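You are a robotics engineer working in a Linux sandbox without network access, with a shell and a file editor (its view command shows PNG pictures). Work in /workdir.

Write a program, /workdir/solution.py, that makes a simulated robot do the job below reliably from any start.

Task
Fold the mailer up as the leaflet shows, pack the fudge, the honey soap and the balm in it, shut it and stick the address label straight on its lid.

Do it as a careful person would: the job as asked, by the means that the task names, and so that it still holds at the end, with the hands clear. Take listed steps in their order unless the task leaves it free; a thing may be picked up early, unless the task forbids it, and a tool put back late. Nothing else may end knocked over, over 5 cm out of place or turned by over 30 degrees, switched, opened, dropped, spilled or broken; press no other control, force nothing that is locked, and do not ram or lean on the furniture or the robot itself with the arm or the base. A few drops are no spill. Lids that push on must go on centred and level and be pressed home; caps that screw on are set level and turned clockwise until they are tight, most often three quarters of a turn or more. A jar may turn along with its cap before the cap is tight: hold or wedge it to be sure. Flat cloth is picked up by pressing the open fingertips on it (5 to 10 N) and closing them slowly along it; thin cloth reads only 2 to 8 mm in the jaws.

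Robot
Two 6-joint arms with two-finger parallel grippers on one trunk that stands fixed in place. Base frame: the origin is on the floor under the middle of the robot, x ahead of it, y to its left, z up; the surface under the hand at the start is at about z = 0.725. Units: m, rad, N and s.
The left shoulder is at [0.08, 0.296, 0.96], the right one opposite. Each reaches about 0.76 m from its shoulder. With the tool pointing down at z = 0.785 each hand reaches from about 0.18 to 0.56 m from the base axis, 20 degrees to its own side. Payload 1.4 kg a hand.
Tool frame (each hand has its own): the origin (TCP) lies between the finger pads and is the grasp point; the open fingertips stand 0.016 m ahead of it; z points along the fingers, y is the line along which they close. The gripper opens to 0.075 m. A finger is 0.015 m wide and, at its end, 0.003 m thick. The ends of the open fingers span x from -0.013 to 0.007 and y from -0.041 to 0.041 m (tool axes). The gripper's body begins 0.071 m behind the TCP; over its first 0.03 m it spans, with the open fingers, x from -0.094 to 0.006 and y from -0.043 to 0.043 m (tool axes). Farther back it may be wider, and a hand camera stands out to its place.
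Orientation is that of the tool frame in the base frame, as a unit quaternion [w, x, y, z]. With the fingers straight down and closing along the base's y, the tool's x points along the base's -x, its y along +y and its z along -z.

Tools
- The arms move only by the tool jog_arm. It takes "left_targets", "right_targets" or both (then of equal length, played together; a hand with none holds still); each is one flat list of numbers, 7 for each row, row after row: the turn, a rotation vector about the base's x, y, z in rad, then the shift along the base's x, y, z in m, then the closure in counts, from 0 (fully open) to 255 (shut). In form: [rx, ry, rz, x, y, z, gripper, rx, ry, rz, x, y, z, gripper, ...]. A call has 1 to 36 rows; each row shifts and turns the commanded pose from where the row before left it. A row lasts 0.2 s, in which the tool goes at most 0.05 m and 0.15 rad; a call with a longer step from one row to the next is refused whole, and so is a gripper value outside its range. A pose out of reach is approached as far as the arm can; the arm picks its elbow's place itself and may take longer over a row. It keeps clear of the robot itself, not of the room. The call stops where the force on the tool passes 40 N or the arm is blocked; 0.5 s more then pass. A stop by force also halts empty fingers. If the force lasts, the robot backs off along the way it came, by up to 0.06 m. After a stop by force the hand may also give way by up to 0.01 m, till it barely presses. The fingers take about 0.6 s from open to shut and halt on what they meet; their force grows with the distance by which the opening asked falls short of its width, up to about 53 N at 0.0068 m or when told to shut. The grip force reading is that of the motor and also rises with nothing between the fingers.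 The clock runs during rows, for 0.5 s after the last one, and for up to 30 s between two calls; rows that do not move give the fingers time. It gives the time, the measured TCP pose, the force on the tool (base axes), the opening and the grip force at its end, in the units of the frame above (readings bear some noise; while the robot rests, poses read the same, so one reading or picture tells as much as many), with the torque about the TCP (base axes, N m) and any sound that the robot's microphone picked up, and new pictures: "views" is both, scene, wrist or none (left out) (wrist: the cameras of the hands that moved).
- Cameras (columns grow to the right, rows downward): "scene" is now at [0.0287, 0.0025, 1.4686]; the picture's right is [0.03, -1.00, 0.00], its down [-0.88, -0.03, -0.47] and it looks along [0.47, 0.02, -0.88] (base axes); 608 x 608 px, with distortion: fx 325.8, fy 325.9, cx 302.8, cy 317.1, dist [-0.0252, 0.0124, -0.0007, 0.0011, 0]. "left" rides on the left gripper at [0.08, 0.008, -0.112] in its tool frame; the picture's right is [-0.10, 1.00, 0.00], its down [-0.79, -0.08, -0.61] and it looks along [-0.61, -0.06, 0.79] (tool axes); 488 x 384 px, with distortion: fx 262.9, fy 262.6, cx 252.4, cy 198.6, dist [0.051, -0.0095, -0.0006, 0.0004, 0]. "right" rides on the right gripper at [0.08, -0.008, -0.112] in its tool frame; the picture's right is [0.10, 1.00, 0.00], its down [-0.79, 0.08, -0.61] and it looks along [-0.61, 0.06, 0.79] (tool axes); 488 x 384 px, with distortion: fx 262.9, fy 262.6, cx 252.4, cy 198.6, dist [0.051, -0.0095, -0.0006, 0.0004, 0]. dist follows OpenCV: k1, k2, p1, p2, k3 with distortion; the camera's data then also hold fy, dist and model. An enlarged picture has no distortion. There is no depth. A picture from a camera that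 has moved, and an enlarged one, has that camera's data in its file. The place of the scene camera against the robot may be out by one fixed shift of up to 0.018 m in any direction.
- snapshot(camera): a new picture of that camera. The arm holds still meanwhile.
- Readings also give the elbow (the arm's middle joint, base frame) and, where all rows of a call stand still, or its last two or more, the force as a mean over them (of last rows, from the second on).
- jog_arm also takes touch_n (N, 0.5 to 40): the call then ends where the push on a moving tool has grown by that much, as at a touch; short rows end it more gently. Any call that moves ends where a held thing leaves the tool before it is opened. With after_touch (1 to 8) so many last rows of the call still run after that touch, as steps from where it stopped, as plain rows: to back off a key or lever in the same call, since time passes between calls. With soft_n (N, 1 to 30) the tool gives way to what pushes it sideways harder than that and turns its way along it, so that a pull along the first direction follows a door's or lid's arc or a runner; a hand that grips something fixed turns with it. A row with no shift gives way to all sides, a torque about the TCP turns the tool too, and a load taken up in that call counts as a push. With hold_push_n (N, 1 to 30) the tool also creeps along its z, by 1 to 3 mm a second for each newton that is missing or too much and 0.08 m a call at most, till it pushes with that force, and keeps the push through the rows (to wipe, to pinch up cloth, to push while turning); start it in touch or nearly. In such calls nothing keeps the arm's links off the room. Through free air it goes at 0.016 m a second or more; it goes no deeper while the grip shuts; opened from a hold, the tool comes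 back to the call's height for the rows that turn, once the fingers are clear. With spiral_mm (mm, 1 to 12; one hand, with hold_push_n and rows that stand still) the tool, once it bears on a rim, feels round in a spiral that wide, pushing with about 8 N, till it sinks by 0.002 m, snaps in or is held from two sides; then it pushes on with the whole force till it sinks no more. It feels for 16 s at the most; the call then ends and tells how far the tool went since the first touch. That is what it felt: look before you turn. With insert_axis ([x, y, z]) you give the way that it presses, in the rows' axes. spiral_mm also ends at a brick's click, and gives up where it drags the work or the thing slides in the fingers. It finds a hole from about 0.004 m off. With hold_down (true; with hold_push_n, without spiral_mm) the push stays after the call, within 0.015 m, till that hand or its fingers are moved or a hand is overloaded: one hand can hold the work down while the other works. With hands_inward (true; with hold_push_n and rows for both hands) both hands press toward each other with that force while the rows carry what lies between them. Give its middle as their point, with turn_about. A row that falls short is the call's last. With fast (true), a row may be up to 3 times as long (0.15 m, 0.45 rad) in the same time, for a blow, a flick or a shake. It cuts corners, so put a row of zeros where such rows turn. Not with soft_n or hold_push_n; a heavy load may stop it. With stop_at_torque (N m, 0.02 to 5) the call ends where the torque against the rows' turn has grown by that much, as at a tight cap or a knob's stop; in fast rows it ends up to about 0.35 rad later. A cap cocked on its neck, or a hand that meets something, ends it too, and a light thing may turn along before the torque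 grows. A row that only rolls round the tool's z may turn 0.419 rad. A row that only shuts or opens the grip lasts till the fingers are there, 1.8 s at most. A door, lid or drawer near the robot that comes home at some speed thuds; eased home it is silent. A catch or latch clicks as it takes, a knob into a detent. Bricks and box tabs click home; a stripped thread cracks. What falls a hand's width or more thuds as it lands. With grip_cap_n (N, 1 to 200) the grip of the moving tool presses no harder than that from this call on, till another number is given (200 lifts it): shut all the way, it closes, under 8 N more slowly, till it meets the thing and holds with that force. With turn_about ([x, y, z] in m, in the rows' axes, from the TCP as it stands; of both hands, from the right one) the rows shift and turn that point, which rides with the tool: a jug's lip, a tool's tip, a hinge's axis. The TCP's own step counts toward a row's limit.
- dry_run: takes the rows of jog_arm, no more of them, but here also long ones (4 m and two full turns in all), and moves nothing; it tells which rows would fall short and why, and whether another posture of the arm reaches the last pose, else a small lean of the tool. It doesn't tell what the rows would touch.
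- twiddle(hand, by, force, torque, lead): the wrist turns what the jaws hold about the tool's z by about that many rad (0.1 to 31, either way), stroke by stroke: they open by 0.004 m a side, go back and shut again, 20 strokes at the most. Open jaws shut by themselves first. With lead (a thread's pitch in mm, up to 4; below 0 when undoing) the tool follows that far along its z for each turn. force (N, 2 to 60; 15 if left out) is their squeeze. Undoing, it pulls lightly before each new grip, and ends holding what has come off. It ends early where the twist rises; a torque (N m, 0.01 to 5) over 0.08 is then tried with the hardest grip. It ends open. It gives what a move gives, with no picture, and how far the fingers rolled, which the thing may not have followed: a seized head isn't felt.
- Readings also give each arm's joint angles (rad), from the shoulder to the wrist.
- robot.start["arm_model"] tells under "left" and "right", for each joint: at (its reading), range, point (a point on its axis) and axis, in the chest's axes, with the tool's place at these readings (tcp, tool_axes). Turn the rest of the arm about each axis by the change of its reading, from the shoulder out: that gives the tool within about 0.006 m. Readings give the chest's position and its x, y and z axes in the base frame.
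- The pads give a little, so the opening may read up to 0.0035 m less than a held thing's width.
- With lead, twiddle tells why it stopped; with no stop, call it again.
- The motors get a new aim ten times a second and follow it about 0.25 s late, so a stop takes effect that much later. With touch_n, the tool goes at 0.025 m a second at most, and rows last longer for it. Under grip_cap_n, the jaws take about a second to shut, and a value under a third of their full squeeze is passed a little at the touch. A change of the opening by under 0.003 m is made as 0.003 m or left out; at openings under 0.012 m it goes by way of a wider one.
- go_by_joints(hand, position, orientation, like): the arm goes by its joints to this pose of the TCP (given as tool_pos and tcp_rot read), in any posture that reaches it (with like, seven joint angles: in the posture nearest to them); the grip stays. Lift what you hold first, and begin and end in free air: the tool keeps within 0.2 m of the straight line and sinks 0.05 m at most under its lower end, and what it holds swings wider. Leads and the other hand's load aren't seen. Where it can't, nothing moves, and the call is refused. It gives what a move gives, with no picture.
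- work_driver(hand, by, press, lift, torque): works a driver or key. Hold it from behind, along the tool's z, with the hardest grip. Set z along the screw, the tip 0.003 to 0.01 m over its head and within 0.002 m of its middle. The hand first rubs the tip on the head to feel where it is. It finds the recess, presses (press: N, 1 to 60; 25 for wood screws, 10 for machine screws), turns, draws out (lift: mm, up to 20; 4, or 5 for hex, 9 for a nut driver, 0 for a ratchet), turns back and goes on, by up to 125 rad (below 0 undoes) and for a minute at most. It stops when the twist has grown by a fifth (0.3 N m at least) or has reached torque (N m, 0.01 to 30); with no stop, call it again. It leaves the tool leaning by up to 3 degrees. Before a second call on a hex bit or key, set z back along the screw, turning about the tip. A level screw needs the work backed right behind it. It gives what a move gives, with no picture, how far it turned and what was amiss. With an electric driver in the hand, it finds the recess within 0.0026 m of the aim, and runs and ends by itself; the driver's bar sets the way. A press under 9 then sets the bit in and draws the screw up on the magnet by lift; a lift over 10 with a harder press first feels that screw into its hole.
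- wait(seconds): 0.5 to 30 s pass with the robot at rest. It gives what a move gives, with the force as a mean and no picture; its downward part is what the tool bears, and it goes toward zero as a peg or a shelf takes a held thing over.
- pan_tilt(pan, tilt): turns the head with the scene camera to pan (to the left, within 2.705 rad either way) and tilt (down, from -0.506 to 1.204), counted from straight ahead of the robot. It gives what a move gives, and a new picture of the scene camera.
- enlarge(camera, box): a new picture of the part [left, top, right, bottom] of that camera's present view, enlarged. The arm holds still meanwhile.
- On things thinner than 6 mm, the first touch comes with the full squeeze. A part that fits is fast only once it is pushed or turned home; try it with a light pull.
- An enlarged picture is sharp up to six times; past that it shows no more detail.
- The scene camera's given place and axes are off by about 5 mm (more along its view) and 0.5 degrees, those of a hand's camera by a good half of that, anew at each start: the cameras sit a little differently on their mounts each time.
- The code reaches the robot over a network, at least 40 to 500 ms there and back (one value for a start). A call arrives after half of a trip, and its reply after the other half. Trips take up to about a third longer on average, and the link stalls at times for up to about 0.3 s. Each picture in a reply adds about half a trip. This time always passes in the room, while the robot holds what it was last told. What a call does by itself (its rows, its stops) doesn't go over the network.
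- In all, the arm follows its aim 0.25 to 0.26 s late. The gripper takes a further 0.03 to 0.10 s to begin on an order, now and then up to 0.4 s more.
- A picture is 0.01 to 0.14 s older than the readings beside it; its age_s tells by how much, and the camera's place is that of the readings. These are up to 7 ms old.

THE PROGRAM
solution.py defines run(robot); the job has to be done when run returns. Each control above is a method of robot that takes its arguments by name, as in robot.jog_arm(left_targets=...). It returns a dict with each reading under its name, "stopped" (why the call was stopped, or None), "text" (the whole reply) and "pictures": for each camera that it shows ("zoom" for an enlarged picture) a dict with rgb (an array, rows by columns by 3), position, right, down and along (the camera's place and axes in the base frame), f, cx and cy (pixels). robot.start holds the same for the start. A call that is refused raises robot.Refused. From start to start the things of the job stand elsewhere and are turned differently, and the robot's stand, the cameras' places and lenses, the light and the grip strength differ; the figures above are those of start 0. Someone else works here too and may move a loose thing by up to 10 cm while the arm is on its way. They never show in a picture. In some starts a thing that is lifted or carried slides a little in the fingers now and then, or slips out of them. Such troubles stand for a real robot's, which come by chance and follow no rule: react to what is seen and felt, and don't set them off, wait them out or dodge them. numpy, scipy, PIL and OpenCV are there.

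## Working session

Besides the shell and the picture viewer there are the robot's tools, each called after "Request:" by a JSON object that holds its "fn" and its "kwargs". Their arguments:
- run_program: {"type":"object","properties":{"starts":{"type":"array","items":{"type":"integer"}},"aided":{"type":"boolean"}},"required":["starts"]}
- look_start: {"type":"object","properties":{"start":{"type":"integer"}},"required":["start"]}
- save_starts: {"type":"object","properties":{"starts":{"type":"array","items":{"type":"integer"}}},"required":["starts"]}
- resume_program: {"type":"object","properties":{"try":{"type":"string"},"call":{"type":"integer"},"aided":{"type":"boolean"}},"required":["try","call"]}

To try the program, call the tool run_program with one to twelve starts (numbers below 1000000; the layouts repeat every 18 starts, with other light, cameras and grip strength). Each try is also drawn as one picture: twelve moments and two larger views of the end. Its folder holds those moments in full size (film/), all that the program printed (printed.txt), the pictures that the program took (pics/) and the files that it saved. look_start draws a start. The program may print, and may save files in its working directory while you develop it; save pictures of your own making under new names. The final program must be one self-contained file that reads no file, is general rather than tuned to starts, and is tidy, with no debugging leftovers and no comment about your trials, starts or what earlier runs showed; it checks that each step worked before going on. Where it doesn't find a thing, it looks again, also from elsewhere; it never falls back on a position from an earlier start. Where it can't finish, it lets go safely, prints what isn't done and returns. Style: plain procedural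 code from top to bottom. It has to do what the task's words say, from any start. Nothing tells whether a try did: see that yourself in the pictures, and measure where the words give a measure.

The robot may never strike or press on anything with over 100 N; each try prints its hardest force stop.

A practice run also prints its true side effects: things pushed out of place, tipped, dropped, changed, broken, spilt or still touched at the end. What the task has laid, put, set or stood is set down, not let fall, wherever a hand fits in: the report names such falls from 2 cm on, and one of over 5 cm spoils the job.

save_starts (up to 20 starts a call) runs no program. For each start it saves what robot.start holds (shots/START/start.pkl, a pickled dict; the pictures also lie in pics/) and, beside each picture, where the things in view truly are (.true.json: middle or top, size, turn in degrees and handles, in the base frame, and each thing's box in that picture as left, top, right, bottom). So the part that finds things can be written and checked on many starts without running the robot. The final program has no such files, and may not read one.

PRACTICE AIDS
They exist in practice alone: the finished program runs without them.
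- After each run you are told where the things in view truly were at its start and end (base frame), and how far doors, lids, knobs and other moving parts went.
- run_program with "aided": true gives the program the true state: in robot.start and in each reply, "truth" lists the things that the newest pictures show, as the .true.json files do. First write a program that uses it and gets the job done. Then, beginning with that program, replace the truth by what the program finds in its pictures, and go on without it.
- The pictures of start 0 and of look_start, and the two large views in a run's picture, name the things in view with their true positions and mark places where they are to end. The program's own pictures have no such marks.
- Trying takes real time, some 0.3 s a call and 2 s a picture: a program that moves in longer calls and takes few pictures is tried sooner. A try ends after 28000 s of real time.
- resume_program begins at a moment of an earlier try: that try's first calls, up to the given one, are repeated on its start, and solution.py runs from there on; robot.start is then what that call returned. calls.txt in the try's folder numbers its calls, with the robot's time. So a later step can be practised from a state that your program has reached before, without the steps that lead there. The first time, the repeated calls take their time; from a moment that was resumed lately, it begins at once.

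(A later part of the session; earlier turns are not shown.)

```bash
cd /workdir && cat src/78_pack.py src/80_shut.py src/90_label.py; cat dev/a.py dev/r.py dev/build.py dev/devtools.py dev/g.sh dev/h.sh dev/ed.py
```

```text
# ---------------------------------------------------------------- the goods

GOODS = {  # length and width; across the mailer, where it comes down and where it ends; its lean and yaw there; the hand's pitches
    "fudge": (90, 48, -46, -46, -12, 0, (30, 26, 34)), "soap": (70, 45, 15, 15, 0, 0, (30, 26, 34)), "balm": (49, 49, 53, 46.5, 0, -90, (12, 5))}


def gripping(T, pitch):
    return T @ hand((0, 0, 7), 0, pitch)


def best_grasp(name, pitches):
    """How comfortable the left hand's best grasp across a good is, the good's pose facing that way, and the hand's pitch."""
    T, found = S["seen"][name], []
    tree = cKDTree(np.vstack([mailer_points(S["box"], S["angles"]), *(points for other, points in S["things"].items() if other != name)]))
    for (k, pitch), yaw in itertools.product(enumerate(pitches), range(0, 360, 30 if name == "balm" else 180)):
        G = gripping(T @ turn(Z, yaw), pitch)
        qs = [posture("left", P) for P in (G, G @ shift(0, 0, -60), up(45, G))]
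        if all(q is not None for q in qs):
            found.append((min(15, *(min(ease("left", q), room("left", q, OPEN, tree) + 5) for q in qs)) - 0.5 * k, T @ turn(Z, yaw), pitch))
    return max(found, key=lambda grasp: grasp[0], default=(-100, T, 0))


def pick_up(name, pitches):
    """Grips a good gently and lifts it a little. Gives the hand's pitch."""
    length, width = GOODS[name][:2]
    for _ in range(3):
        comfort, T, pitch = best_grasp(name, pitches)
        expect(comfort > -3, f"the {name} is out of reach")
        travel({"left": gripping(T, pitch) @ shift(0, 0, -60)}, OPEN)
        quality, seen = fit_thing(snapshot("left"), name, T, (4, 2, 1, 0.4))
        print("   hover", name, round(quality, 2), (inv(T) @ seen)[:3, 3], round(gap(T, seen)[1]), "pitch", pitch, "comfort", round(comfort))  #D
        if quality > 0.45 and gap(T, seen)[0] < 15:
            break
        park("left")
        if gap(shift(find(name)[:3, 3]), shift(T[:3, 3]))[0] < 4:
            seen = T
            travel({"left": gripping(T, pitch) @ shift(0, 0, -60)}, OPEN)
            break
    S["picked"] = G = gripping(up(np.clip(TABLE - seen[2, 3], -6, 6) / 2, seen), pitch)
    go("left", G, speed=100, settle=1)
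    go("left", width + 12.0)
    go("left", 0.0, grip_cap_n=6, settle=4)
    expect_grip("left", width - 0.5, 3.5, name)
    del S["things"][name]
    S["left"]["load"] = [(*apply(inv(gripping(np.eye(4), pitch)), (x * (length - width) / 2, 0, 9)), width / 2 + 3) for x in (-1, 1)]
    go("left", up(45, G), speed=100, settle=1)
    expect_grip("left", width - 0.5, 3.5, name)
    return pitch


def let_go(name):
    expect_grip("left", GOODS[name][1] - 0.5, 3.5, name)
    S["left"]["load"] = []
    go("left", GOODS[name][1] + 4.0, grip_cap_n=200, settle=1)


def in_the_way(points):
    """Whether these points lie where the mailer or the arms are to go."""
    return (cKDTree(points).query(S["busy"][:, :3], distance_upper_bound=70)[0] - S["busy"][:, 3]).min() < 20


def set_aside(name):
    """Moves a good to a free place from which it is easily packed."""
    length, width = GOODS[name][:2]
    pitch = pick_up(name, (20, 10, 30, 0, 40, 50, -15, -30))
    others = cKDTree(np.vstack([*S["things"].values(), mailer_points(S["box"], S["angles"])]))
    spots = sorted(itertools.product(range(210, 600, 30), range(240, 650, 30)), key=lambda p: np.linalg.norm(p - S["seen"][name][:2, 3] - (0, 60)))
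    for (x, y), yaw in itertools.product(spots, (0, 30, -30, 60, 90)):
        T = lying(x, y, yaw)
        points = block(T, length, width, 18)
        if (on_top((x, y)) > 75 and others.query(points)[0].min() > 45 and not in_the_way(points)
                and min(leeway("left", gripping(up(h, T), p)) for p in (pitch, GOODS[name][6][0]) for h in (0, 60)) > 8):
            break
    else:
        raise Failed(f"there is no free place for the {name}")
    G = gripping(T, pitch)
    travel({"left": up(45, G)})
    go("left", up(1, G), speed=60, settle=1)
    let_go(name)
    go("left", (G @ shift(0, 0, -60), OPEN))
    S["seen"][name], S["things"][name] = T, points
    print("   aside", name, (x, y), yaw)  #D
    park("left")


def packed(name, v, w):
    """The pose of a good in the mailer, this far to the left and this high above the floor."""
    _, width, _, _, lean, yaw, _ = GOODS[name]
    return S["box"] @ shift(6, v, CARD + w + width / 2 * np.sin(np.radians(abs(lean)))) @ turn(X, lean) @ turn(Z, yaw)


def over_tray():
    for name, (_, _, start, _, _, _, pitches) in GOODS.items():
        travel({"left": gripping(packed(name, start, 95), pitches[0])}, 48.0)
        go("left", gripping(packed(name, start, 2), pitches[0]))


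def seen_inside(name, v):
    """Where (u, v) in the mailer a good lies that should be about this far to the left. The card casts a yellow light on it."""
    view, tint = close_up(apply(S["box"], [(u, v, 30) for u in (-60, 60) for v in (-95, 95)])), THINGS[name][0]
    view["rgb"] = view["rgb"] * np.float32((0.9, 1, 1.35))
    colour(view, tint)
    cv2.fillConvexPoly(view[tint], cv2.convexHull(project(view, corners("front", S["box"], S["angles"])).astype(np.int32)), np.nan)
    quality, T = fit_thing(view, name, S["box"] @ shift(4, v, CARD), (6, 4, 2, 1, 0.4))
    print("   inside", name, round(quality, 2), (inv(S["box"]) @ T)[:2, 3], round(heading(inv(S["box"]) @ T)))  #D
    expect(quality > 0.33, f"the {name} is not seen in its place")
    return apply(inv(S["box"]), T[:3, 3])[:2]


def set_down(name, held):
    """Slides the held good to its place on the floor and leaves it there."""
    end = GOODS[name][3]
    lead("left", packed(name, end, 2) @ held, speed=30, settle=1)
    st("down", "left")  #D
    let_go(name)
    S["inside"].add(name)
    go("left", aim("left") @ shift(0, 0, -20), packed(name, end, 95) @ held, speed=80)


def close_up_to_fudge():
    """Pushes the soap against the fudge, which leaves room for the balm."""
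    def pusher(v, w):
        return S["box"] @ hand((5, v, CARD + w), 0, 30)

    go("left", (pusher(50, 95), 0.0), pusher(50, 8), speed=100, settle=1)
    lead("left", pusher(50, 8), settle=1)
    for _ in range(2):
        lead("left", pusher(27.5, 8), speed=40, settle=1)
    go("left", pusher(40, 10), pusher(40, 95), speed=100)


def put_right(name):
    """Looks where a packed good lies, and shifts it if a wing or the tuck flap would come down on it."""
    length, width, _, end, _, _, pitches = GOODS[name]
    held = gripping(np.eye(4), pitches[0])
    for tries in range(3):
        park("left")
        look_at_mailer()
        u, v = seen_inside(name, 0 if name == "soap" else end)
        goods(name)  #D
        if name == "soap" or (u - length / 2 > -47 and abs(end) - 5 < abs(v) < 74.5 - width / 2):
            return
        expect(tries < 2, f"the {name} lies in the lid's way")
        there = shift((u - 5) * S["box"][:3, 0]) @ packed(name, v, 0) @ held
        travel({"left": up(95, there)}, width + 10.0)
        go("left", up(25, there), speed=80, settle=1)
        lead("left", there, speed=50, settle=1)
        go("left", 0.0, grip_cap_n=6, settle=4)
        set_down(name, held)


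def put_in(name):
    """Sets a good down in its place in the mailer, after a look at how it sits in the hand."""
    _, width, start, _, _, _, pitches = GOODS[name]
    find(name)
    if best_grasp(name, pitches)[0] < 3:
        set_aside(name)
    held = gripping(np.eye(4), pick_up(name, pitches))
    travel({"left": packed(name, start, 95) @ held})
    expect_grip("left", width - 0.5, 3.5, name)
    if name != "balm":
        quality, seen = fit_thing(snapshot("left"), name, tip("left") @ inv(held), (4, 2, 1, 0.4))
        along, _, rise = (held @ inv(tip("left")) @ seen)[:3, 3]
        print("   in hand", name, round(quality, 2), (held @ inv(tip("left")) @ seen)[:3, 3]); goods("held")  #D
        held = shift(-along, 0, -np.clip(rise, -3, 3) / 2) @ held if quality > 0.4 else held
    go("left", packed(name, start, 80) @ held, packed(name, start, 30) @ held, speed=80, settle=1)
    for w in (30, 2):
        lead("left", packed(name, start, w) @ held, speed=40, settle=1)
    set_down(name, held)
    if name == "soap":
        close_up_to_fudge()


def pack(name):
    if name not in S["inside"]:
        put_in(name)
    put_right(name)


# ---------------------------------------------------------------- shutting

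def hold_by_rim(side):
    """Holds the mailer down by the top of a side wall, clear of the lid's way."""
    spot = from_side(side, (-10, SIGN[side] * 89, 68), -8, 52)
    travel({side: up(60, spot)}, 0.0)
    go(side, up(5, spot), settle=1)
    lead(side, up(5, spot), settle=1)
    bear_down(side, spot, 10)
    st("rim", side)  #D


def shut_lid(side):
    """One finger draws the lid forward; the other bends the tuck flap in, so that it goes down behind the front wall."""
    def outside(name, lid, tuck, r):
        return on_lid(name, (228.6 + r, SIGN[side] * 8, 0), back=90, lid=lid, tuck=tuck)

    def drawing(lid, lean, width=OPEN, back=31):
        along = vec(-np.sin(np.radians(lean)), 0, np.cos(np.radians(lean)))
        p = outside("lid", lid, 0, -back) if lid > lean else outside("lid", lid, 0, 2) - (back + 2) * along
        return across(p, lean, side, 18) @ shift(0, -SIGN[side] * width / 2, 0), width

    def squeezing(lid, tuck):
        du, _, dw = outside("lid", lid, tuck, -31) - outside("tuck", lid, tuck, 28)
        return drawing(lid, np.degrees(np.arctan2(dw, du)), float(np.hypot(du, dw)))

    behind = drawing(S["angles"]["lid"] - 7, 15, back=20)[0]
    travel({side: up(70, behind)}, OPEN)
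    go(side, behind, speed=100, settle=1)
    st("behind", side)  #D
    for state in ((0, 15, OPEN, 28), (15, 10), (28, 3), (40, -6), (48, -12), (48, -10, 62.0)):
        lead(side, *drawing(*state), settle=1)
        st(state, side)  #D
    for state in ((50, 80), (51, 92)):
        lead(side, *squeezing(*state), settle=1)
        st(state, side)  #D
    ease_off(OTHER[side])
    for state in ((52, 103), (54, 114), (62, 116), (71, 112)):
        lead(side, *squeezing(*state), settle=1)
        st(state, side)  #D
    for state in ((73, 18, 43.0), (76, 12, 48.0), (83, 8, 50.0), (90, 5, 50.0), (92, 5, 50.0)):
        lead(side, *drawing(*state), settle=1)
        st(state, side)  #D
    pause(8)
    st("held", side)  #D
    ease_off(side)
    S["angles"].update(back=90.0, lid=90.0, tuck=90.0)
    park(*SIDES)
    look_at_mailer({"lid": 60.0}, {"lid": 20.0}, {"lid": -15.0}, lid=10)
    show(); truth()  #D
    expect(S["angles"]["lid"] > 83, "the lid is not shut")


# ---------------------------------------------------------------- the label

LABEL_WAYS = [(swing, flip) for flip, swings in ((-1, (-30, -15, 0, -45, 15)), (1, (30, 45, 15, 60, 0))) for swing in swings]


def label_spot():
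    return S["box"] @ shift(0, -18, 65.7)


def pinching(label, way, tilt, bent):
    """The fingers round the label's free end, tilted by one angle while that end is bent up by another."""
    swing, flip = way
    end = apply(turn(Y, bent, (-16, 0, 0)), (-42.5, 0, 0))
    return label @ shift(end) @ turn(Y, tilt) @ shift(12, 0, 0) @ turn(Z, swing) @ turn(X, 90 * flip) @ hand((0, 0, 0), 0, 90)


def lowest_tilt(label, way):
    for tilt in range(15, 61, 5):
        G = pinching(label, way, tilt, 0)
        if all(leeway("right", T) > 4 for T in (G, up(55, G), shift(-28 * label[:3, 0]) @ G)):
            return tilt
    return 200


def label_way():
    """The way to hold the label that lets the hand lie flattest at the feeder and over the lid."""
    return min(LABEL_WAYS, key=lambda way: lowest_tilt(up(75, S["seen"]["label"]), way) + lowest_tilt(label_spot(), way))


def take_label():
    """Pinches the end that stands out from the feeder and peels the label off. Gives the way it is held."""
    label, way = up(75, find("label")), label_way()
    tilt = lowest_tilt(label, way)
    expect(tilt < 90, "the label is out of reach")
    width = 2 * (12 * np.tan(np.radians(tilt)) + 6)
    travel({"right": up(50, shift(-28 * label[:3, 0]) @ pinching(label, way, tilt, 0))}, width)
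    view = snapshot("right")
    quality, seen = fit_thing(view, "label", up(-75, label), (2, 1, 0.4))
    print("   hover label", round(quality, 2), (inv(label) @ up(75, seen))[:3, 3], way, tilt, lowest_tilt(label_spot(), way)); cv2.imwrite("label_hover.png", view["rgb"][..., ::-1].astype(np.uint8))  #D
    G = pinching(label, way, tilt, 0)
    go("right", shift(-28 * label[:3, 0]) @ G, G, speed=60, settle=1)
    lead("right", G, settle=1)
    lab("around")  #D
    go("right", *[(pinching(label, way, tilt, tilt * s), width * (1 - s)) for s in (0.25, 0.5, 0.75, 1)], settle=3, grip_cap_n=200)
    go("right", up(55, pinching(label, way, tilt, tilt)), speed=40, settle=1)
    lab("lifted")  #D
    return way


def lay_label(way):
    """Lays the label on the lid, far end first. The left hand pins it while the right one lets go, then presses it on all over."""
    def holding(slope, height):
        return spot @ shift(42.5, 0, height) @ turn(Y, slope) @ shift(-58.5, 0, 0) @ turn(Y, -slope) @ shift(16, 0, 0) @ pinching(np.eye(4), way, tilt, tilt)

    spot = label_spot()
    tilt = lowest_tilt(spot, way)
    droop = tilt + 7
    travel({"right": holding(droop, 20)})
    lead("right", holding(droop, 6), settle=1)
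    lab("above")  #D
    go("right", *[holding(s, 0) for s in np.linspace(droop, 1, 5)], speed=25, settle=1)
    hold("left", spot @ hand((15, 5, 0), -60, 25), 8)
    lab("pinned")  #D
    go("right", 8.0, settle=2)
    go("right", shift(-25 * spot[:3, 0]) @ aim("right"), speed=20, settle=1)
    go("right", up(60, shift(-10 * spot[:3, 0]) @ aim("right")))
    park("right")
    ease_off("left", rise=5)
    lab("left")  #D
    for u, v in ((12, 0), (-12, 0), (-12, 20), (12, 20), (12, -20), (-12, -20)):
        dab = spot @ hand((u, v, 0), -90, 15)
        go("left", (up(14, dab), 42.0), up(4, dab), settle=1)
        bear_down("left", dab, 10)
        go("left", up(2, tip("left")), up(14, tip("left")), speed=60)
    go("left", up(60, aim("left")))
    park("left")
    lab("pressed")  #D
def run(robot):
    robot = Counting(robot, 0)
    robot.truth.update({t["name"]: t for t in robot.start.get("truth", [])})
    begin(robot)
    drive(None, *(V or ()))
def run(robot):
    restore(robot)
    drive(S["at"], *(V or ()))
#!/usr/bin/env python3
"""build.py EXPERIMENT [RUN MARK]  -> solution.py"""
import os,sys,glob,pickle,zlib,base64
src=''.join(open(f).read() for f in sorted(glob.glob('/workdir/src/*.py')))
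if sys.argv[1]=='final': open('/workdir/solution.py','w').write(''.join(l for l in src.splitlines(True) if not l.rstrip().endswith('#D')));sys.exit()
src+=open('/workdir/dev/devtools.py').read()
if len(sys.argv)>2:
    B=[]
    for run,mark in zip(sys.argv[2::2],sys.argv[3::2]):
        d=glob.glob(f'/workdir/runs/{run}*')[0]
        b=open(f'{d}/state_{mark}.pkl','rb').read();B.append(base64.b64encode(zlib.compress(b)));print('resume',d.split('/')[-1],'call',pickle.loads(b)[0])
    src+='STATE=%r\n'%B
src+='V=%s\n'%os.environ.get('V','None')
src+=open(f'/workdir/dev/{sys.argv[1]}.py').read()
compile(src,'s','exec')
open('/workdir/solution.py','w').write(src)


# ---------------------------------------------------------------- DEV ONLY
import pickle, base64, zlib, traceback, time
DEBUG, WHY, LOOK = 1, [], False
np.set_printoptions(precision=1, suppress=True, linewidth=220)
_log, say = open("log.txt", "w", buffering=1), print
def print(*a, **k):
    if S.get("robot", 1): say(*a, **k, file=_log)
class Counting:
    def __init__(self, robot, n): self.r, self.n, self.start, self.Refused, self.truth = robot, n, robot.start, robot.Refused, {}
    def __getattr__(self, name):
        def f(**kw):
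            self.n += 1
            out = getattr(self.r, name)(**kw)
            if out.get("truth"): self.truth.update({t["name"]: t for t in out["truth"]}); self.fresh = {t["name"]: t for t in out["truth"]}
            if out.get("stopped"): print("   [stop]", self.n, str(out["stopped"])[:150])
            for k, v in out.items():
                if "out of reach" in k: print("   [SHORT]", self.n, k[:5], v[:150])
            if name in ("jog_arm", "wait"):
                for line in out["text"].split("\n"):
                    if not re.match(r"t:|left[_ ]|right[_ ]|chest|head pan|stops so far|stopped|truth|picture", line) and line.strip(): print("   [note]", self.n, line[:160])
            return out
        return f
def mark(name):
    st = {k: v for k, v in S.items() if k != "robot"}
    st["reply"] = {k: v for k, v in st["reply"].items() if k != "pictures"}
    st["overview"] = dict(st["overview"], rgb=np.zeros((608, 608, 0)), yellow=None, purple=None, green=None, teal=None, white=None)
    pickle.dump((S["robot"].n, st), open(f"state_{name}.pkl", "wb"))
    print("MARK", name, "call", S["robot"].n, "t", S["reply"]["t"])
def restore(robot):
    n, st = min((pickle.loads(zlib.decompress(base64.b64decode(b))) for b in STATE),
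                key=lambda s: np.abs(np.subtract(s[1]["reply"]["left_joint angles"], robot.start["left_joint angles"])).sum() + abs(s[1]["reply"]["t"] - robot.start["t"]))
    S.clear(); S.update(st); S["robot"] = Counting(robot, n)
    S.setdefault("things", {}); S.setdefault("firm", set()); S.setdefault("inside", {n for n in GOODS if n not in S["things"]})
    for sd in SIDES: S[sd].setdefault("load", []); S[sd].setdefault("lost", False)
SHORT = {"front wall": "F", "back wall": "B", "lid": "L", "tuck flap": "T", "front ear": "fe", "back ear": "be", "outer wall": "o", "wall top": "t", "inner wall": "i", "lid wing": "w"}
def truth(tag="", look=None):
    if not S["robot"]: return
    if LOOK if look is None else look:
        close_up(apply(S["box"], [(-130, -200, 0), (-130, 200, 0), (200, 200, 150), (200, -200, 150)]))
    out = []
    for n, t in sorted(getattr(S["robot"], "fresh", {}).items()):
        if "now" in t:
            n = n[7:]; pre = ""
            for sd in SIDES:
                if n.startswith(sd): pre = sd[0].upper(); n = n[len(sd) + 1:]
            if abs(t["now"]) > 0.6: out.append(f"{pre}{SHORT.get(n, n)}={t['now']:.0f}")
        elif n == "mailer": out.insert(0, f"box{[round(1e3 * c) for c in t['centre']]},{t['yaw']:.0f},{t['tilt']}")
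    F = getattr(S["robot"], "fresh", {})
    for sd in SIDES:
        a = [F.get(f"mailer {sd} {k}", {}).get("now") for k in ("outer wall", "wall top", "inner wall")]
        if None not in a and a[2] > 60 and f"{sd} inner" not in S["firm"]:
            p = apply(panel_pose("left inner", dict(zip(("left outer", "left top", "left inner"), a))), (0, 227, 1.5)); out.append(f"TAB{a} {p[1]:.2f} {p[2]:.2f}")
    print("T", S["robot"].n, tag, " ".join(out))
def rep(side, tag=""):
    B = inv(S["box"])
    print(" ", S["robot"].n, tag, side, "tip", (B @ tip(side))[:3, 3], "aim", (B @ aim(side))[:3, 3], "F", B[:3, :3] @ force(side), "w", round(opening(side), 1))

def show(tag=""):
    B = S["box"]
    print("  SEEN", tag, B[:2, 3], round(heading(B), 1), " ".join("".join(w[0] for w in k.split()) + f"={v:.0f}" for k, v in S["angles"].items() if abs(v) > 0.5 and k not in S["firm"]))
def overlay(name, view=None):
    view = view or close_up(np.vstack([corners(n, S["box"], S["angles"]) for n in PANELS]), 12)
    im = view["rgb"].astype(np.uint8).copy()
    for n in PANELS:
        c = project(view, corners(n, S["box"], S["angles"])); k = len(c) // 2
        cv2.polylines(im, [np.round(c[k:] * 16).astype(np.int32)], True, (255, 0, 0), 1, cv2.LINE_AA, 4)
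    cv2.imwrite(name + ".png", im[..., ::-1])
def photo(name, camera=None):
    if not S["robot"]: return
    v = snapshot(camera) if camera else close_up(apply(S["box"], [(-130, -170, 0), (-130, 170, 0), (120, 170, 150), (120, -170, 150)]))
    cv2.imwrite(name + ".png", v["rgb"].astype(np.uint8)[..., ::-1])
def side_hand(p, az, el, spin=0): return hand(p, -az, 0, -(90 - el)) @ turn(Z, spin)
def st(t, *sides):
    if not S["robot"]: return
    B = inv(S["box"])
    print("  ", t, *[f"{s[0].upper()} {(B @ tip(s))[:3, 3]} aim{(B @ aim(s))[:3, 3]} F{B[:3, :3] @ force(s)} w{opening(s):.1f}" for s in sides], end=" "); truth()
def wz(name, side, box=(190, 110, 310, 200)):
    im = S["robot"].enlarge(camera=side, box=list(box))["pictures"]["zoom"]["rgb"]
    cv2.imwrite(name + ".png", im[..., :3][..., ::-1])
def zoom(name, *pts, margin=10):
    v = close_up(apply(S["box"], pts), margin)
    cv2.imwrite(name + ".png", v["rgb"].astype(np.uint8)[..., ::-1])
def true_pose(t):
    return shift(1e3 * np.array(t["centre"])) @ turn(Z, t["yaw"])
def goods(tag):
    if not S["robot"]: return
    T = S["robot"].truth
    if "mailer" not in T: return
    B = inv(shift(0, 0, -1.5) @ true_pose(T["mailer"]) @ turn(Z, 90))
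    if tag == "held": print("     tip", (inv(S["box"]) @ tip("left"))[:3, 3], end="")
    print("   G", tag, *[f"{k} {(B @ true_pose(T[k]))[:3, 3]} {wrap(heading(B @ true_pose(T[k])), 180):.0f} t{T[k]['tilt']}" for k in ("fudge", "honey soap", "balm") if k in T])
def lab(tag):
    if not S["robot"]: return
    v = close_up(apply(tip("right") if tag in ("around", "lifted") else label_spot(), [(80, 80, 60), (-80, -80, 60), (80, -80, -20), (-80, 80, -20)]))
    cv2.imwrite("lab_" + tag + ".png", v["rgb"].astype(np.uint8)[..., ::-1])
    T = S["robot"].truth; t = T.get("address label")
    if t: B = inv(shift(0, 0, -1.5) @ true_pose(T["mailer"]) @ turn(Z, 90)) @ true_pose(t) @ turn(Z, 90)
    print("   LAB", S["robot"].n, tag, force("right"), round(opening("right"), 1), t and (B[:3, 3], round(heading(B)), t["tilt"], t["foot_top_z"]))
def drive(first=None, last=None, tries=1):
    names = [n for n, _ in JOB]
    for name, step in JOB[names.index(first) + 1 if first else 0:names.index(last) + 1 if last else None]:
        t0 = time.process_time()
        for k in range(tries):
            try:
                S["tries"] = k
                if k: retreat(); locate_mailer()
                step(); break
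            except (Failed, S["robot"].Refused) as why:
                print("FAILED", name, why); say("FAILED", name, str(why)[:100]); truth(look=True); photo("failed_" + name + str(k))
                if k == tries - 1: return
        S["at"] = name; print("cpu", round(time.process_time() - t0, 1), end=" "); mark(name)
    say("ALL DONE")
#!/bin/bash
# g.sh RUN [PATTERN] : digest of logs
for d in $(ls -d /workdir/runs/$1*); do echo "== $(basename $d)"; grep -E "${2:-FAILED|MARK|place|stop|SHORT|Error}" $d/log.txt | cut -c1-${3:-200}; grep -A12 Traceback $d/printed.txt | tail -6 | cut -c1-200; done
#!/bin/bash
# h.sh RUN FROM TO : compact part of a log
for d in $(ls -d /workdir/runs/$1*); do echo "== $(basename $d)"; awk -v a="$2" -v b="$3" '$0~a{p=1} p{print} $0~b{if(p) {p=0; if(++n>='${4:-9}') exit}}' $d/log.txt | sed -E 's/box\[[^]]*\],-?[0-9]+,[0-9]+//; s/ +/ /g; s/\[ /[/g' | cut -c1-${5:-190}; done
"""tiny edit helper: from ed import rep"""
import glob
def rep(a, b, count=1):
    hits=[p for p in glob.glob('/workdir/src/*.py')+['/workdir/dev/devtools.py'] if a in open(p).read()]
    assert len(hits)==1, (hits, a)
    s=open(hits[0]).read()
    assert count==0 or s.count(a)==count, (s.count(a), a)
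    open(hits[0],'w').write(s.replace(a,b))
def cut(a, b, new):
    """replace from a up to (not including) b"""
    hits=[p for p in glob.glob('/workdir/src/*.py')+['/workdir/dev/devtools.py'] if a in open(p).read()]
    assert len(hits)==1, (hits, a)
    s=open(hits[0]).read(); i=s.index(a); j=s.index(b,i+1) if b else len(s)
    open(hits[0],'w').write(s[:i]+new+s[j:])
```

```bash
cd /workdir && cp -r src /tmp/src_106 && grep -h MARK runs/106_start*/log.txt | sed 's/.*MARK//' | tr '\n' ';' | cut -c1-1500; echo; dev/h.sh 106_start8 'MARK rears' 'FAILED' 1 170 | head -90
```

```text
 cal left call 33 t 47.8; calibrate call 55 t 88.2; ready call 121 t 247.6; back call 172 t 363.9; second call 202 t 444.9; front call 331 t 696.1; rears call 394 t 835.2; cal left call 31 t 50.1; calibrate call 59 t 99.8; cal left call 33 t 38.6; calibrate call 55 t 71.5; cal left call 35 t 38.0; calibrate call 57 t 70.4; ready call 128 t 203.1; back call 190 t 317.7; second call 222 t 386.3; front call 290 t 503.9; rears call 355 t 622.7; cal left call 33 t 38.1; calibrate call 55 t 72.0; ready call 131 t 219.2; back call 202 t 358.2; second call 234 t 430.9; front call 274 t 495.4; rears call 311 t 560.6; cal left call 37 t 46.3; calibrate call 57 t 80.9; ready call 125 t 222.1; back call 211 t 380.0; second call 298 t 571.8; front call 367 t 701.4; rears call 435 t 831.8;

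== 106_start8
cpu 1.1 MARK rears call 311 t 560.6
 look 0.0033 False
 handle R [-59.8 -36.3 26.9] aim[-67.5 -49.5 18.2] F[0.9 0.5 8.4] w2.2 T 318 B=64 F=90 Lfe=-17 L=-25 Rbe=83 Rfe=86
 SEEN [420.1 97.8] 7.8 lw=32 b=65 l=-27 f=92 rfe=88 rbe=87
 ear L [-30.3 58.5 30.4] aim[-32.6 56.9 30.7] F[0.3 0.8 -0.3] w0.0 T 328 B=64 F=90 Lbe=-8 Lfe=151 Rbe=83 Rfe=86
 detour left (0, 70, 0) (0.5,) 21 18
 ear L [47.9 54.7 38.1] aim[52.4 55.6 35.4] F[0.2 0.7 1.5] w0.0 T 339 B=62 F=90 Lbe=148 Lfe=88 Lw=30 Rbe=83 Rfe=86
 tilted R [-60.2 -51.8 48. ] aim[-59.8 -52.1 47.6] F[0.1 -0.2 3.7] w2.2 T 347 B=80 F=91 Lbe=86 Rbe=83 Rfe=86 Ro=23
 under L [-17.8 177.7 112.5] aim[-15. 179. 114.7] F[-1. -1.7 -0.9] w0.0 T 349 B=80 F=91 Lfe=87 Lo=1 Rbe=83 Rfe=86 Ro=23
 lowered L [-17.7 158.4 91.2] aim[-15. 157.6 93.2] F[-1.8 -0.4 1.1] w0.0 R [-61.7 -36.4 25.7] aim[-69.5 -50.5 15.7] F[-2.8 -2.8 13. ] w2.2 T 353 B=79 F=90 Lbe=86 Lfe=87 L
 look 0.005 False
 raised L [-13.5 130.8 108.3] aim[-10.9 129.1 111. ] F[0.8 4. -2.5] w0.0 R [-60.2 -34.6 26.1] aim[-68.2 -49. 15.7] F[-2. -2.2 13.3] w2.2 T 356 F=90 Lbe=86 Lfe=88 Li=4 Lw=
 SEEN [419.2 96. ] 7.7 lw=32 b=82 l=-29 f=93 rfe=88 rbe=87 lfe=88 lbe=90 lo=69 lt=4 li=7
 (88, 20, 16) L [-8.6 83.3 78.5] aim[-9.7 81.4 77.9] F[2.6 6.6 -2.3] w74.2 T 357 F=90 Lbe=90 Lfe=91 Li=13 Lw=30 Lo=90 Lt=16 Rbe=83 Rfe=86 Ro=9
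 (91, 42, 20) L [-0.5 71.4 61.8] aim[3.7 68.3 65.5] F[-0.6 4.5 -1.3] w68.8 T 358 F=90 Lbe=93 Lfe=94 Li=18 Lw=30 Lo=90 Lt=52 Rbe=83 Rfe=86 Ro=9
 (91, 55, 38) L [14.2 66.8 48.1] aim[22.4 62.6 54.9] F[-0.6 2.4 -0.2] w62.7 T 359 B=80 F=90 Lbe=96 Lfe=93 Li=30 Lo=90 Lt=68 Rbe=83 Rfe=86 Ro=9
 (91, 68, 50) L [28. 68.1 42.1] aim[35.8 64.2 44.9] F[-1.7 1.2 4.9] w52.5 T 360 B=80 F=90 Lbe=96 Lfe=90 Li=45 Lw=30 Lo=90 Lt=72 Rfe=86 Ro=9
 (91, 78, 66) L [37.6 74. 30. ] aim[40.2 71.5 29.9] F[-2.6 1.4 0.3] w35.5 T 361 B=80 F=90 Lbe=93 Lfe=90 Li=81 Lo=90 Lt=66 Rbe=83 Rfe=86 Ro=9 TAB[90.0, 66.3, 80.7] 52.37 1
 [stop] 362 stopped in row 3 (left hand): the held thing left the tool; the commanded pose is now the measured one
 (91, 77, 86) L [39.3 81.2 25.8] aim[35.6 80.5 22.2] F[-1.5 1.1 4.6] w22.4 T 363 B=80 F=90 Lbe=92 Lfe=90 Li=103 Lo=90 Lt=62 Rbe=83 Rfe=86 Ro=9 TAB[90.4, 62.4, 102.7] 70.9
 look 0.0058 False
 above R [-3. -95.1 118.8] aim[-0. -92. 118.] F[-3.6 -1.7 -0.7] w70.1 T 371 B=81 Lbe=90 Lfe=90 Li=104 Lw=30 Lo=90 Lt=62 Rbe=83 Rfe=86 TAB[89.5, 61.8, 103.9] 71.66 5.88
 ears R [-9.2 -93.5 60.7] aim[-7.5 -96. 51.5] F[-2.1 0. 13.2] w69.8 T 374 B=91 Lbe=90 Lfe=90 Li=104 Lo=89 Lt=62 Rbe=85 Rfe=86 Ro=9 TAB[89.4, 61.8, 104.0] 71.78 5.89
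 drawn R [-2.2 -92.4 60. ] aim[-7.5 -96. 51.5] F[-3.7 -2.2 9.8] w49.6 T 375 Lbe=90 Lfe=90 Li=104 Lo=89 Lt=62 Rbe=85 Rfe=86 Ro=9 TAB[89.4, 61.7, 104.1] 71.78 5.90
 rolled L [30.6 90.4 22.4] aim[28.3 87.5 20. ] F[-0.5 2.5 3.8] w13.4 T 376 Lbe=90 Lfe=90 Li=115 Lo=90 Lt=64 Rbe=86 Rfe=86 Ro=9 TAB[90.4, 64.0, 114.9] 86.05 3.44
 squeezed L [31.5 91.3 23. ] aim[30.6 90.4 22.4] F[-2.8 3. 2.2] w12.2 T 378 Lbe=90 Lfe=90 Li=116 Lo=90 Lt=64 Rbe=86 Rfe=86 Ro=9 TAB[90.4, 64.2, 115.6] 87.04 3.42
 1.5 L [31.7 91.6 22.6] aim[29.5 92.1 19.7] F[-1.5 1.2 5.4] w11.8 T 379 Lbe=90 Lfe=90 Li=116 Lo=90 Lt=64 Rbe=86 Rfe=86 Ro=9 TAB[90.4, 64.2, 115.6] 87.04 3.42
 3.0 L [31.7 91.3 22.1] aim[27.5 92.8 16.5] F[-5.2 5.3 11.6] w12.2 T 380 Lbe=90 Lfe=90 Li=115 Lo=90 Lt=64 Rbe=86 Rfe=86 Ro=9 TAB[90.4, 64.5, 115.3] 87.03 3.38
 4.5 L [32.6 92.2 21.5] aim[25.6 93.6 13.2] F[-7.8 3.8 19.5] w12.2 T 381 Lbe=90 Lfe=90 Li=114 Lo=90 Lt=66 Rbe=86 Rfe=86 Ro=9 TAB[90.4, 65.6, 114.2] 86.97 3.26
 6.0 L [31.5 92. 20.8] aim[23.6 94.4 10. ] F[-6.7 3. 24.5] w12.5 T 382 Lbe=90 Lfe=90 Li=114 Lo=90 Lt=66 Rbe=86 Rfe=86 Ro=9 TAB[90.3, 66.0, 113.8] 86.96 3.23
 7.5 L [33. 92.6 20.9] aim[21.6 95.2 6.8] F[-9.5 4.8 30.4] w12.5 T 383 Lbe=90 Lfe=90 Li=113 Lo=90 Lt=67 Rbe=86 Rfe=86 Ro=9 TAB[90.3, 67.1, 112.8] 87.02 3.11
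 freed L [33.9 91.2 20.8] aim[21.6 95.2 6.8] F[-7.7 1.1 22.3] w17.9 T 384 Lbe=90 Lfe=90 Li=105 Lo=90 Lt=70 Rbe=86 Rfe=86 Ro=9 TAB[89.6, 70.3, 104.9] 81.66 3.10
 9.0 L [34.7 92.1 20.9] aim[19.5 96.1 3.6] F[-9. 2. 27.2] w18.2 T 385 Lbe=90 Lfe=90 Li=105 Lo=90 Lt=70 Rbe=86 Rfe=86 Ro=9 TAB[89.6, 70.4, 104.8] 81.66 3.09
 10.5 L [34.7 91.7 19.9] aim[17.5 96.9 0.4] F[-13. 4.1 31.4] w18.6 T 386 Lbe=90 Lfe=90 Li=105 Lo=90 Lt=70 Rbe=86 Rfe=86 Ro=9 TAB[89.6, 70.5, 104.7] 81.65 3.08
 squeezed L [35.6 86.5 18.6] aim[17.5 96.9 0.4] F[-6.8 10.1 32.7] w10.6 T 387 Lbe=90 Lfe=90 Li=114 Lo=90 Lt=66 Rbe=90 Rfe=86 Ro=9 TAB[90.4, 65.8, 114.1] 87.07 3.24
 freed L [39.5 85.7 21.8] aim[17.5 96.9 0.4] F[-4. 1.4 23.5] w18.2 T 388 Lbe=90 Lfe=90 Li=102 Lo=90 Lt=72 Rbe=90 Rfe=86 Ro=9 TAB[89.6, 71.5, 102.2] 79.95 3.14
 12.0 L [39.4 86.5 21.2] aim[15.5 97.7 -2.7] F[-7.7 0.9 29.2] w18.2 T 389 Lbe=90 Lfe=90 Li=102 Lo=90 Lt=72 Rbe=90 Rfe=86 Ro=9 TAB[89.6, 71.7, 102.0] 79.94 3.12
 [stop] 390 stopped in row 5 (left hand): the held thing left the tool; the commanded pose is now the measured one
 squeezed L [34.3 87.2 24.3] aim[31.5 91.3 23. ] F[-2.6 3.6 1.5] w10.9 T 392 Lbe=90 Lfe=90 Li=114 Lo=90 Lt=65 Rbe=90 Rfe=86 Ro=9 TAB[90.4, 65.3, 114.5] 86.99 3.30
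 1.5 L [34.7 86.2 24. ] aim[32.3 88. 20.9] F[-6.4 4.7 6.3] w10.9 T 393 Lbe=90 Lfe=90 Li=115 Lo=90 Lt=65 Rbe=90 Rfe=86 Ro=9 TAB[90.4, 65.3, 114.6] 87.10 3.30
 3.0 L [34.2 86.6 22.9] aim[30.3 88.9 17.6] F[-4.7 4.1 10.6] w10.9 T 394 Lbe=90 Lfe=90 Li=115 Lo=90 Lt=65 Rbe=90 Rfe=86 Ro=9 TAB[90.4, 65.2, 114.6] 86.99 3.31
 4.5 L [34.2 86.8 22.4] aim[28.3 89.7 14.3] F[-6.5 7.5 15.9] w10.9 T 395 Lbe=90 Lfe=90 Li=115 Lo=90 Lt=65 Rbe=90 Rfe=86 Ro=9 TAB[90.4, 65.2, 114.6] 86.99 3.31
 6.0 L [34.1 86.9 21.1] aim[26.3 90.6 11. ] F[-12.5 7.7 28. ] w10.9 T 396 Lbe=90 Lfe=90 Li=114 Lo=90 Lt=65 Rbe=90 Rfe=86 Ro=9 TAB[90.4, 65.4, 114.5] 87.09 3.29
 [SHORT] 397 left row 1 (row 1: the arm can't take that pose from this posture; short by 0.0 m and 0.052 rad)
 freed L [36.5 84.2 25.2] aim[36.5 84.2 25.2] F[-0. -0.1 0.4] w17.9 T 397 Lbe=90 Lfe=90 Li=109 Lo=90 Lt=64 Rbe=90 Rfe=86 Ro=9 TAB[89.7, 64.0, 108.7] 79.18 4.07
 [stop] 398 stopped in row 7 (left hand): the force on the tool passed its limit at 42 N (the readings are from after the stop); the commanded pose is now the mea
FAILED lside stopped in row 7 (left hand): the force on the tool passed its limit at 42 N (the readings are from after the stop); the commanded pose is now the measured o
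```

```bash
cd /workdir && dev/h.sh 106_start8 'MARK ready' 'MARK back' 1 170 | tail -22; dev/h.sh 106_start8 'MARK second' 'MARK front' 1 170 | tail -22; dev/h.sh 100_start0 'MARK lside' 'MARK rside' 1 170 | tail -22
```

```text
 (15, 0, np.float64(46.62519477862803)) L [177.3 105.6 54.9] aim[173. 106.9 54.6] F[5.3 -0. -1. ] w2.2 R [-31.7 -5.2 2. ] aim[-51. -20.9 -11.3] F[-3.3 -1.3 27.2] w0.0 T 1
 (35, 0, 35) L [155.4 113. 87.7] aim[145.7 111. 89.3] F[5.6 -2.4 -2.8] w2.2 R [-31.7 -5.2 2. ] aim[-51. -20.9 -11.3] F[-2.8 -1.4 25.9] w0.0 T 176 B=28 Lw=38 L=8
 (55, -5, 25) L [127.7 115.9 109.7] aim[113.7 112. 112.2] F[3.9 -1.7 -2.5] w2.2 R [-31.7 -5.2 2. ] aim[-51. -20.9 -11.3] F[-3.6 -1.4 27.7] w0.0 T 177 B=51 Lw=27
 (72, -15, 15) L [109.7 116.7 117.8] aim[89.4 113.5 122.5] F[4.5 1.3 -1.4] w2.2 R [-31.4 -5.4 2.1] aim[-51. -20.9 -11.3] F[-4. -0.6 27.4] w0.0 T 178 B=64 Lw=18 L=-5
 (88, -27, 5) L [93.9 117.8 122. ] aim[66.5 117.5 124.9] F[4.6 5.6 -1.2] w2.2 R [-31.4 -5.4 2.1] aim[-51. -20.9 -11.3] F[-3.8 -1.3 27.2] w0.0 T 179 B=76 Lw=8 L=-11
 look 0.0013 False
 SEEN [344. -12.6] 0.8 lw=29 b=35 l=-1
T 184 B=35 Lw=30
 behind L [119.9 75.3 30.8] aim[121. 74. 29.4] F[-1.7 0.1 -0.3] w0.0 T 185 B=35 Lw=30
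 70 L [86.6 74. 54.9] aim[84.3 72.7 54.7] F[5.7 0.5 -2.3] w0.0 T 186 B=68 Lw=30
 88 L [67.2 72.5 55.5] aim[62.6 72.8 56. ] F[5.9 0.9 -3.1] w0.0 T 187 B=86 Lw=30
 102 L [51.2 72.4 55.2] aim[46.8 74.5 55.1] F[6.5 0.8 -2.3] w0.0 T 188 B=103 Lw=30
 114 L [43. 72.7 55.3] aim[36.2 76.4 51.5] F[6.6 0.3 -2. ] w0.0 T 189 B=110 Lw=30 L=-3
 126 L [36.4 72.8 51.4] aim[24. 78.1 43.2] F[7.5 0.5 2.7] w0.0 T 190 B=117 Lw=30 L=-11
 137 L [24.3 72. 42.8] aim[10. 80.1 33.5] F[8. 0.7 4.4] w0.0 T 191 B=131 Lw=30 L=-30
 146 L [21.1 72.7 39.3] aim[2.4 82.6 26.3] F[8.4 2.2 7. ] w0.0 T 192 B=136 Lbe=-2 Lw=30 L=-36
 154 L [15.2 73.3 34.1] aim[-6.5 84.3 17.7] F[7.3 2.5 12.8] w0.0 T 193 B=140 Lbe=-9 Lw=30 L=-41
 156 L [13.5 73. 30.8] aim[-10.3 85.4 12.4] F[7.3 4.8 14.7] w0.0 T 194 B=144 Lbe=-18 Lw=30 L=-45
 look 0.0025 False
 SEEN [344.1 -12.7] 0.9 lw=34 b=81 l=-25
T 202 Lw=30 Rbe=-12
cpu 2.4 MARK back call 202 t 358.2
== 106_start8
cpu 13.9 MARK second call 234 t 430.9
 under R [-107.4 -25.4 2.1] aim[-109.7 -27.9 -1.5] F[-1.2 1.9 7.8] w0.0 L [124.7 19.6 61.9] aim[125. 19.8 59.1] F[0.4 0. 0.3] w0.0 T 247 B=68 Lbe=-6 Lw=30 L=-25 T=-1
 look 0.0019 False
 held R [-112.8 -24.5 2.2] aim[-115.3 -27.5 -1.5] F[-0.5 0.2 5.3] w0.0 L [3.8 -13.3 0.4] aim[-9.8 3.3 -14.2] F[-1.4 1.3 25.1] w0.0 T 255 B=67 F=26 Lbe=-8 Lo=1 L=-25 Rbe=-
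 SEEN [413.4 99.6] 7.1 lw=32 b=69 l=-29 f=27
 30 R [-116.5 -25.3 7. ] aim[-113.2 -27.9 10.1] F[1.7 2.8 -3.2] w0.0 T 256 B=67 F=19 Lbe=-8 Lo=1 L=-25 Rbe=-8 Ro=1
 42 R [-110.8 -27. 20.2] aim[-99.6 -27.8 28.1] F[-1. 5. -4.3] w0.0 T 257 B=67 F=30 Lbe=-8 Lo=1 L=-25 Rbe=-8 Ro=1
 55 R [-101. -27.8 32.4] aim[-81.3 -26.4 43.3] F[-5.4 0.1 -1.3] w0.0 T 258 B=67 F=43 Lbe=-8 Lo=1 L=-25 Rbe=-8 Ro=1
 72 R [-71.4 -27.2 47.3] aim[-56.5 -25.3 57.2] F[-4.5 -1.9 -0.4] w0.0 T 259 B=67 F=74 Lbe=-8 Lo=1 L=-25 Rbe=-8 Ro=1
 88 R [-61.9 -26.8 50. ] aim[-48.3 -23.6 58.9] F[-4.7 -0.7 0.1] w0.0 T 260 B=67 F=86 Lbe=-8 Lo=1 L=-25 Rbe=-8 Ro=1
 102 R [-50.6 -26.2 50.4] aim[-38.1 -22.4 57.9] F[-4.7 -2.2 0.5] w0.0 T 261 B=67 F=100 Lbe=-8 Lo=1 L=-25 Rbe=-8 Ro=1
 115 R [-36. -23.2 49. ] aim[-28.6 -21.7 54. ] F[-5. -4.5 1.9] w0.0 T 262 B=67 F=117 Lbe=-8 Lo=1 L=-25 Rbe=-8 Ro=1
 127 R [-29.5 -24.1 44.6] aim[-24.7 -23.8 46.9] F[-5.8 -3. 3.2] w0.0 T 263 B=67 F=125 Lbe=-8 L=-25 Rbe=-8
 137 R [-24.3 -24. 38.7] aim[-20.6 -24.9 39.3] F[-4.1 0.1 5.3] w0.0 T 264 B=67 F=135 Lbe=-8 L=-25 Rbe=-8
 145 R [-19.7 -24.6 35.1] aim[-16.9 -26. 32.8] F[-8.8 -1.3 9.4] w0.0 T 265 B=67 F=140 Lbe=-8 Lfe=-9 L=-25 Rbe=-8 Rfe=-9
 150 R [-18.2 -24.9 31.2] aim[-15.3 -26.5 26.6] F[-10.4 0.5 10.6] w0.0 T 266 B=67 F=144 Lbe=-8 Lfe=-20 L=-25 Rbe=-8 Rfe=-20
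 152 R [-16. -24.4 29.7] aim[-14.2 -26.6 23. ] F[-13.8 -2.3 12.6] w0.0 T 267 B=67 F=147 Lbe=-8 Lfe=-28 L=-25 Rbe=-8 Rfe=-28
 look 0.0051 False
 SEEN [413.8 99.1] 7.3 lw=32 b=69 l=-27 f=82
T 274 Lbe=-8 Lfe=-17 Lw=30
cpu 1.6 MARK front call 274 t 495.4
 (90, 72, 102) R [36.2 -83.1 26.7] aim[25.2 -96.2 15.2] F[-1.5 -4.2 10.3] w16.0 T 368 Lbe=90 Lfe=90 Li=86 Lo=90 Lt=94 Rbe=92 Rfe=92 Ri=102 Ro=90 Rt=71
 [stop] 372 stopped in row 13 (right hand): the held thing left the tool; the commanded pose is now the measured one
 [note] 372 heard: click, click
 look 0.0193 False
 squeezed R [28.6 -88.6 23.2] aim[27.8 -90.7 22.7] F[0.8 0.3 0.9] w11.2 T 377 B=89 F=89 Li=86 L=-25 Rbe=90 Rfe=90 Ri=99 Ro=90 Rt=82
 ('squeezed', 10) R [28.5 -88.2 23.1] aim[27.8 -90.7 22.7] F[0.1 0.1 1.4] w11.2 T 378 B=89 F=89 Li=86 L=-25 Rbe=90 Rfe=90 Ri=99 Ro=90 Rt=82
 1.5 R [29.1 -87.1 23. ] aim[26.8 -89.4 19.9] F[-0.3 -0.2 5.7] w10.8 T 379 B=89 F=89 Li=86 L=-25 Rbe=90 Rfe=90 Ri=99 Ro=90 Rt=82
 3.0 R [28.9 -87.1 22.2] aim[25.1 -90.1 16.6] F[-2.7 -3.3 10. ] w10.8 T 380 B=89 F=89 Li=86 L=-25 Rbe=90 Rfe=90 Ri=99 Ro=90 Rt=82
 4.5 R [28.6 -87.3 21.5] aim[23.3 -90.9 13.4] F[-2.2 -1.7 13.8] w10.6 T 381 B=89 F=89 Li=86 L=-25 Rbe=90 Rfe=90 Ri=98 Ro=90 Rt=82
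 6.0 R [29. -86.5 20.5] aim[21.5 -91.7 10.1] F[-5.5 -4.1 18.6] w10.8 T 382 B=89 F=89 Li=86 L=-25 Rbe=90 Rfe=90 Ri=92 Ro=90 Rt=89
 7.5 R [30.7 -86.1 20.9] aim[19.7 -92.5 6.8] F[-6.1 -4.6 20.2] w11.0 T 383 B=89 F=89 Li=86 L=-25 Rbe=90 Rfe=90 Ri=89 Ro=90 Rt=91
 freed R [32. -84.6 20.7] aim[19.7 -92.5 6.8] F[-1.7 0.1 15.2] w18.1 T 384 B=89 F=89 Li=86 L=-25 Rbe=90 Rfe=90 Ri=86 Ro=90 Rt=94
 9.0 R [32.2 -84.8 20.4] aim[17.9 -93.3 3.6] F[-4. 0.8 18.9] w18.1 T 385 B=89 F=89 Li=86 L=-25 Rbe=90 Rfe=90 Ri=86 Ro=90 Rt=94
 10.5 R [32.1 -85.8 19.6] aim[16.1 -94.1 0.4] F[-6.7 -0.1 24.1] w18.2 T 386 B=89 F=89 Li=86 L=-25 Rbe=90 Rfe=90 Ri=86 Ro=90 Rt=94
 12.0 R [32.2 -85.9 19.1] aim[14.2 -94.9 -2.8] F[-9. -0.7 28.3] w18.2 T 387 B=89 F=89 Li=86 L=-25 Rbe=90 Rfe=90 Ri=86 Ro=90 Rt=94
 home R [32.7 -85.4 19.6] aim[14.2 -94.9 -2.8] F[-7.3 -0.6 27.5] w18.2 T 388 B=89 F=89 Li=86 L=-25 Rbe=90 Rfe=90 Ri=86 Ro=90 Rt=94
 detour right (0, 0, 60) (0, 1) 19 14
 look 0.0077 False
 SEEN [440. 9.7] 0.9 lw=25 b=90 l=-25 f=91 rfe=88 rbe=93 ro=90 rt=90 ri=90
T 394 Lw=23
clicks 2
cpu 2.3 MARK rside call 394 t 681.3
```

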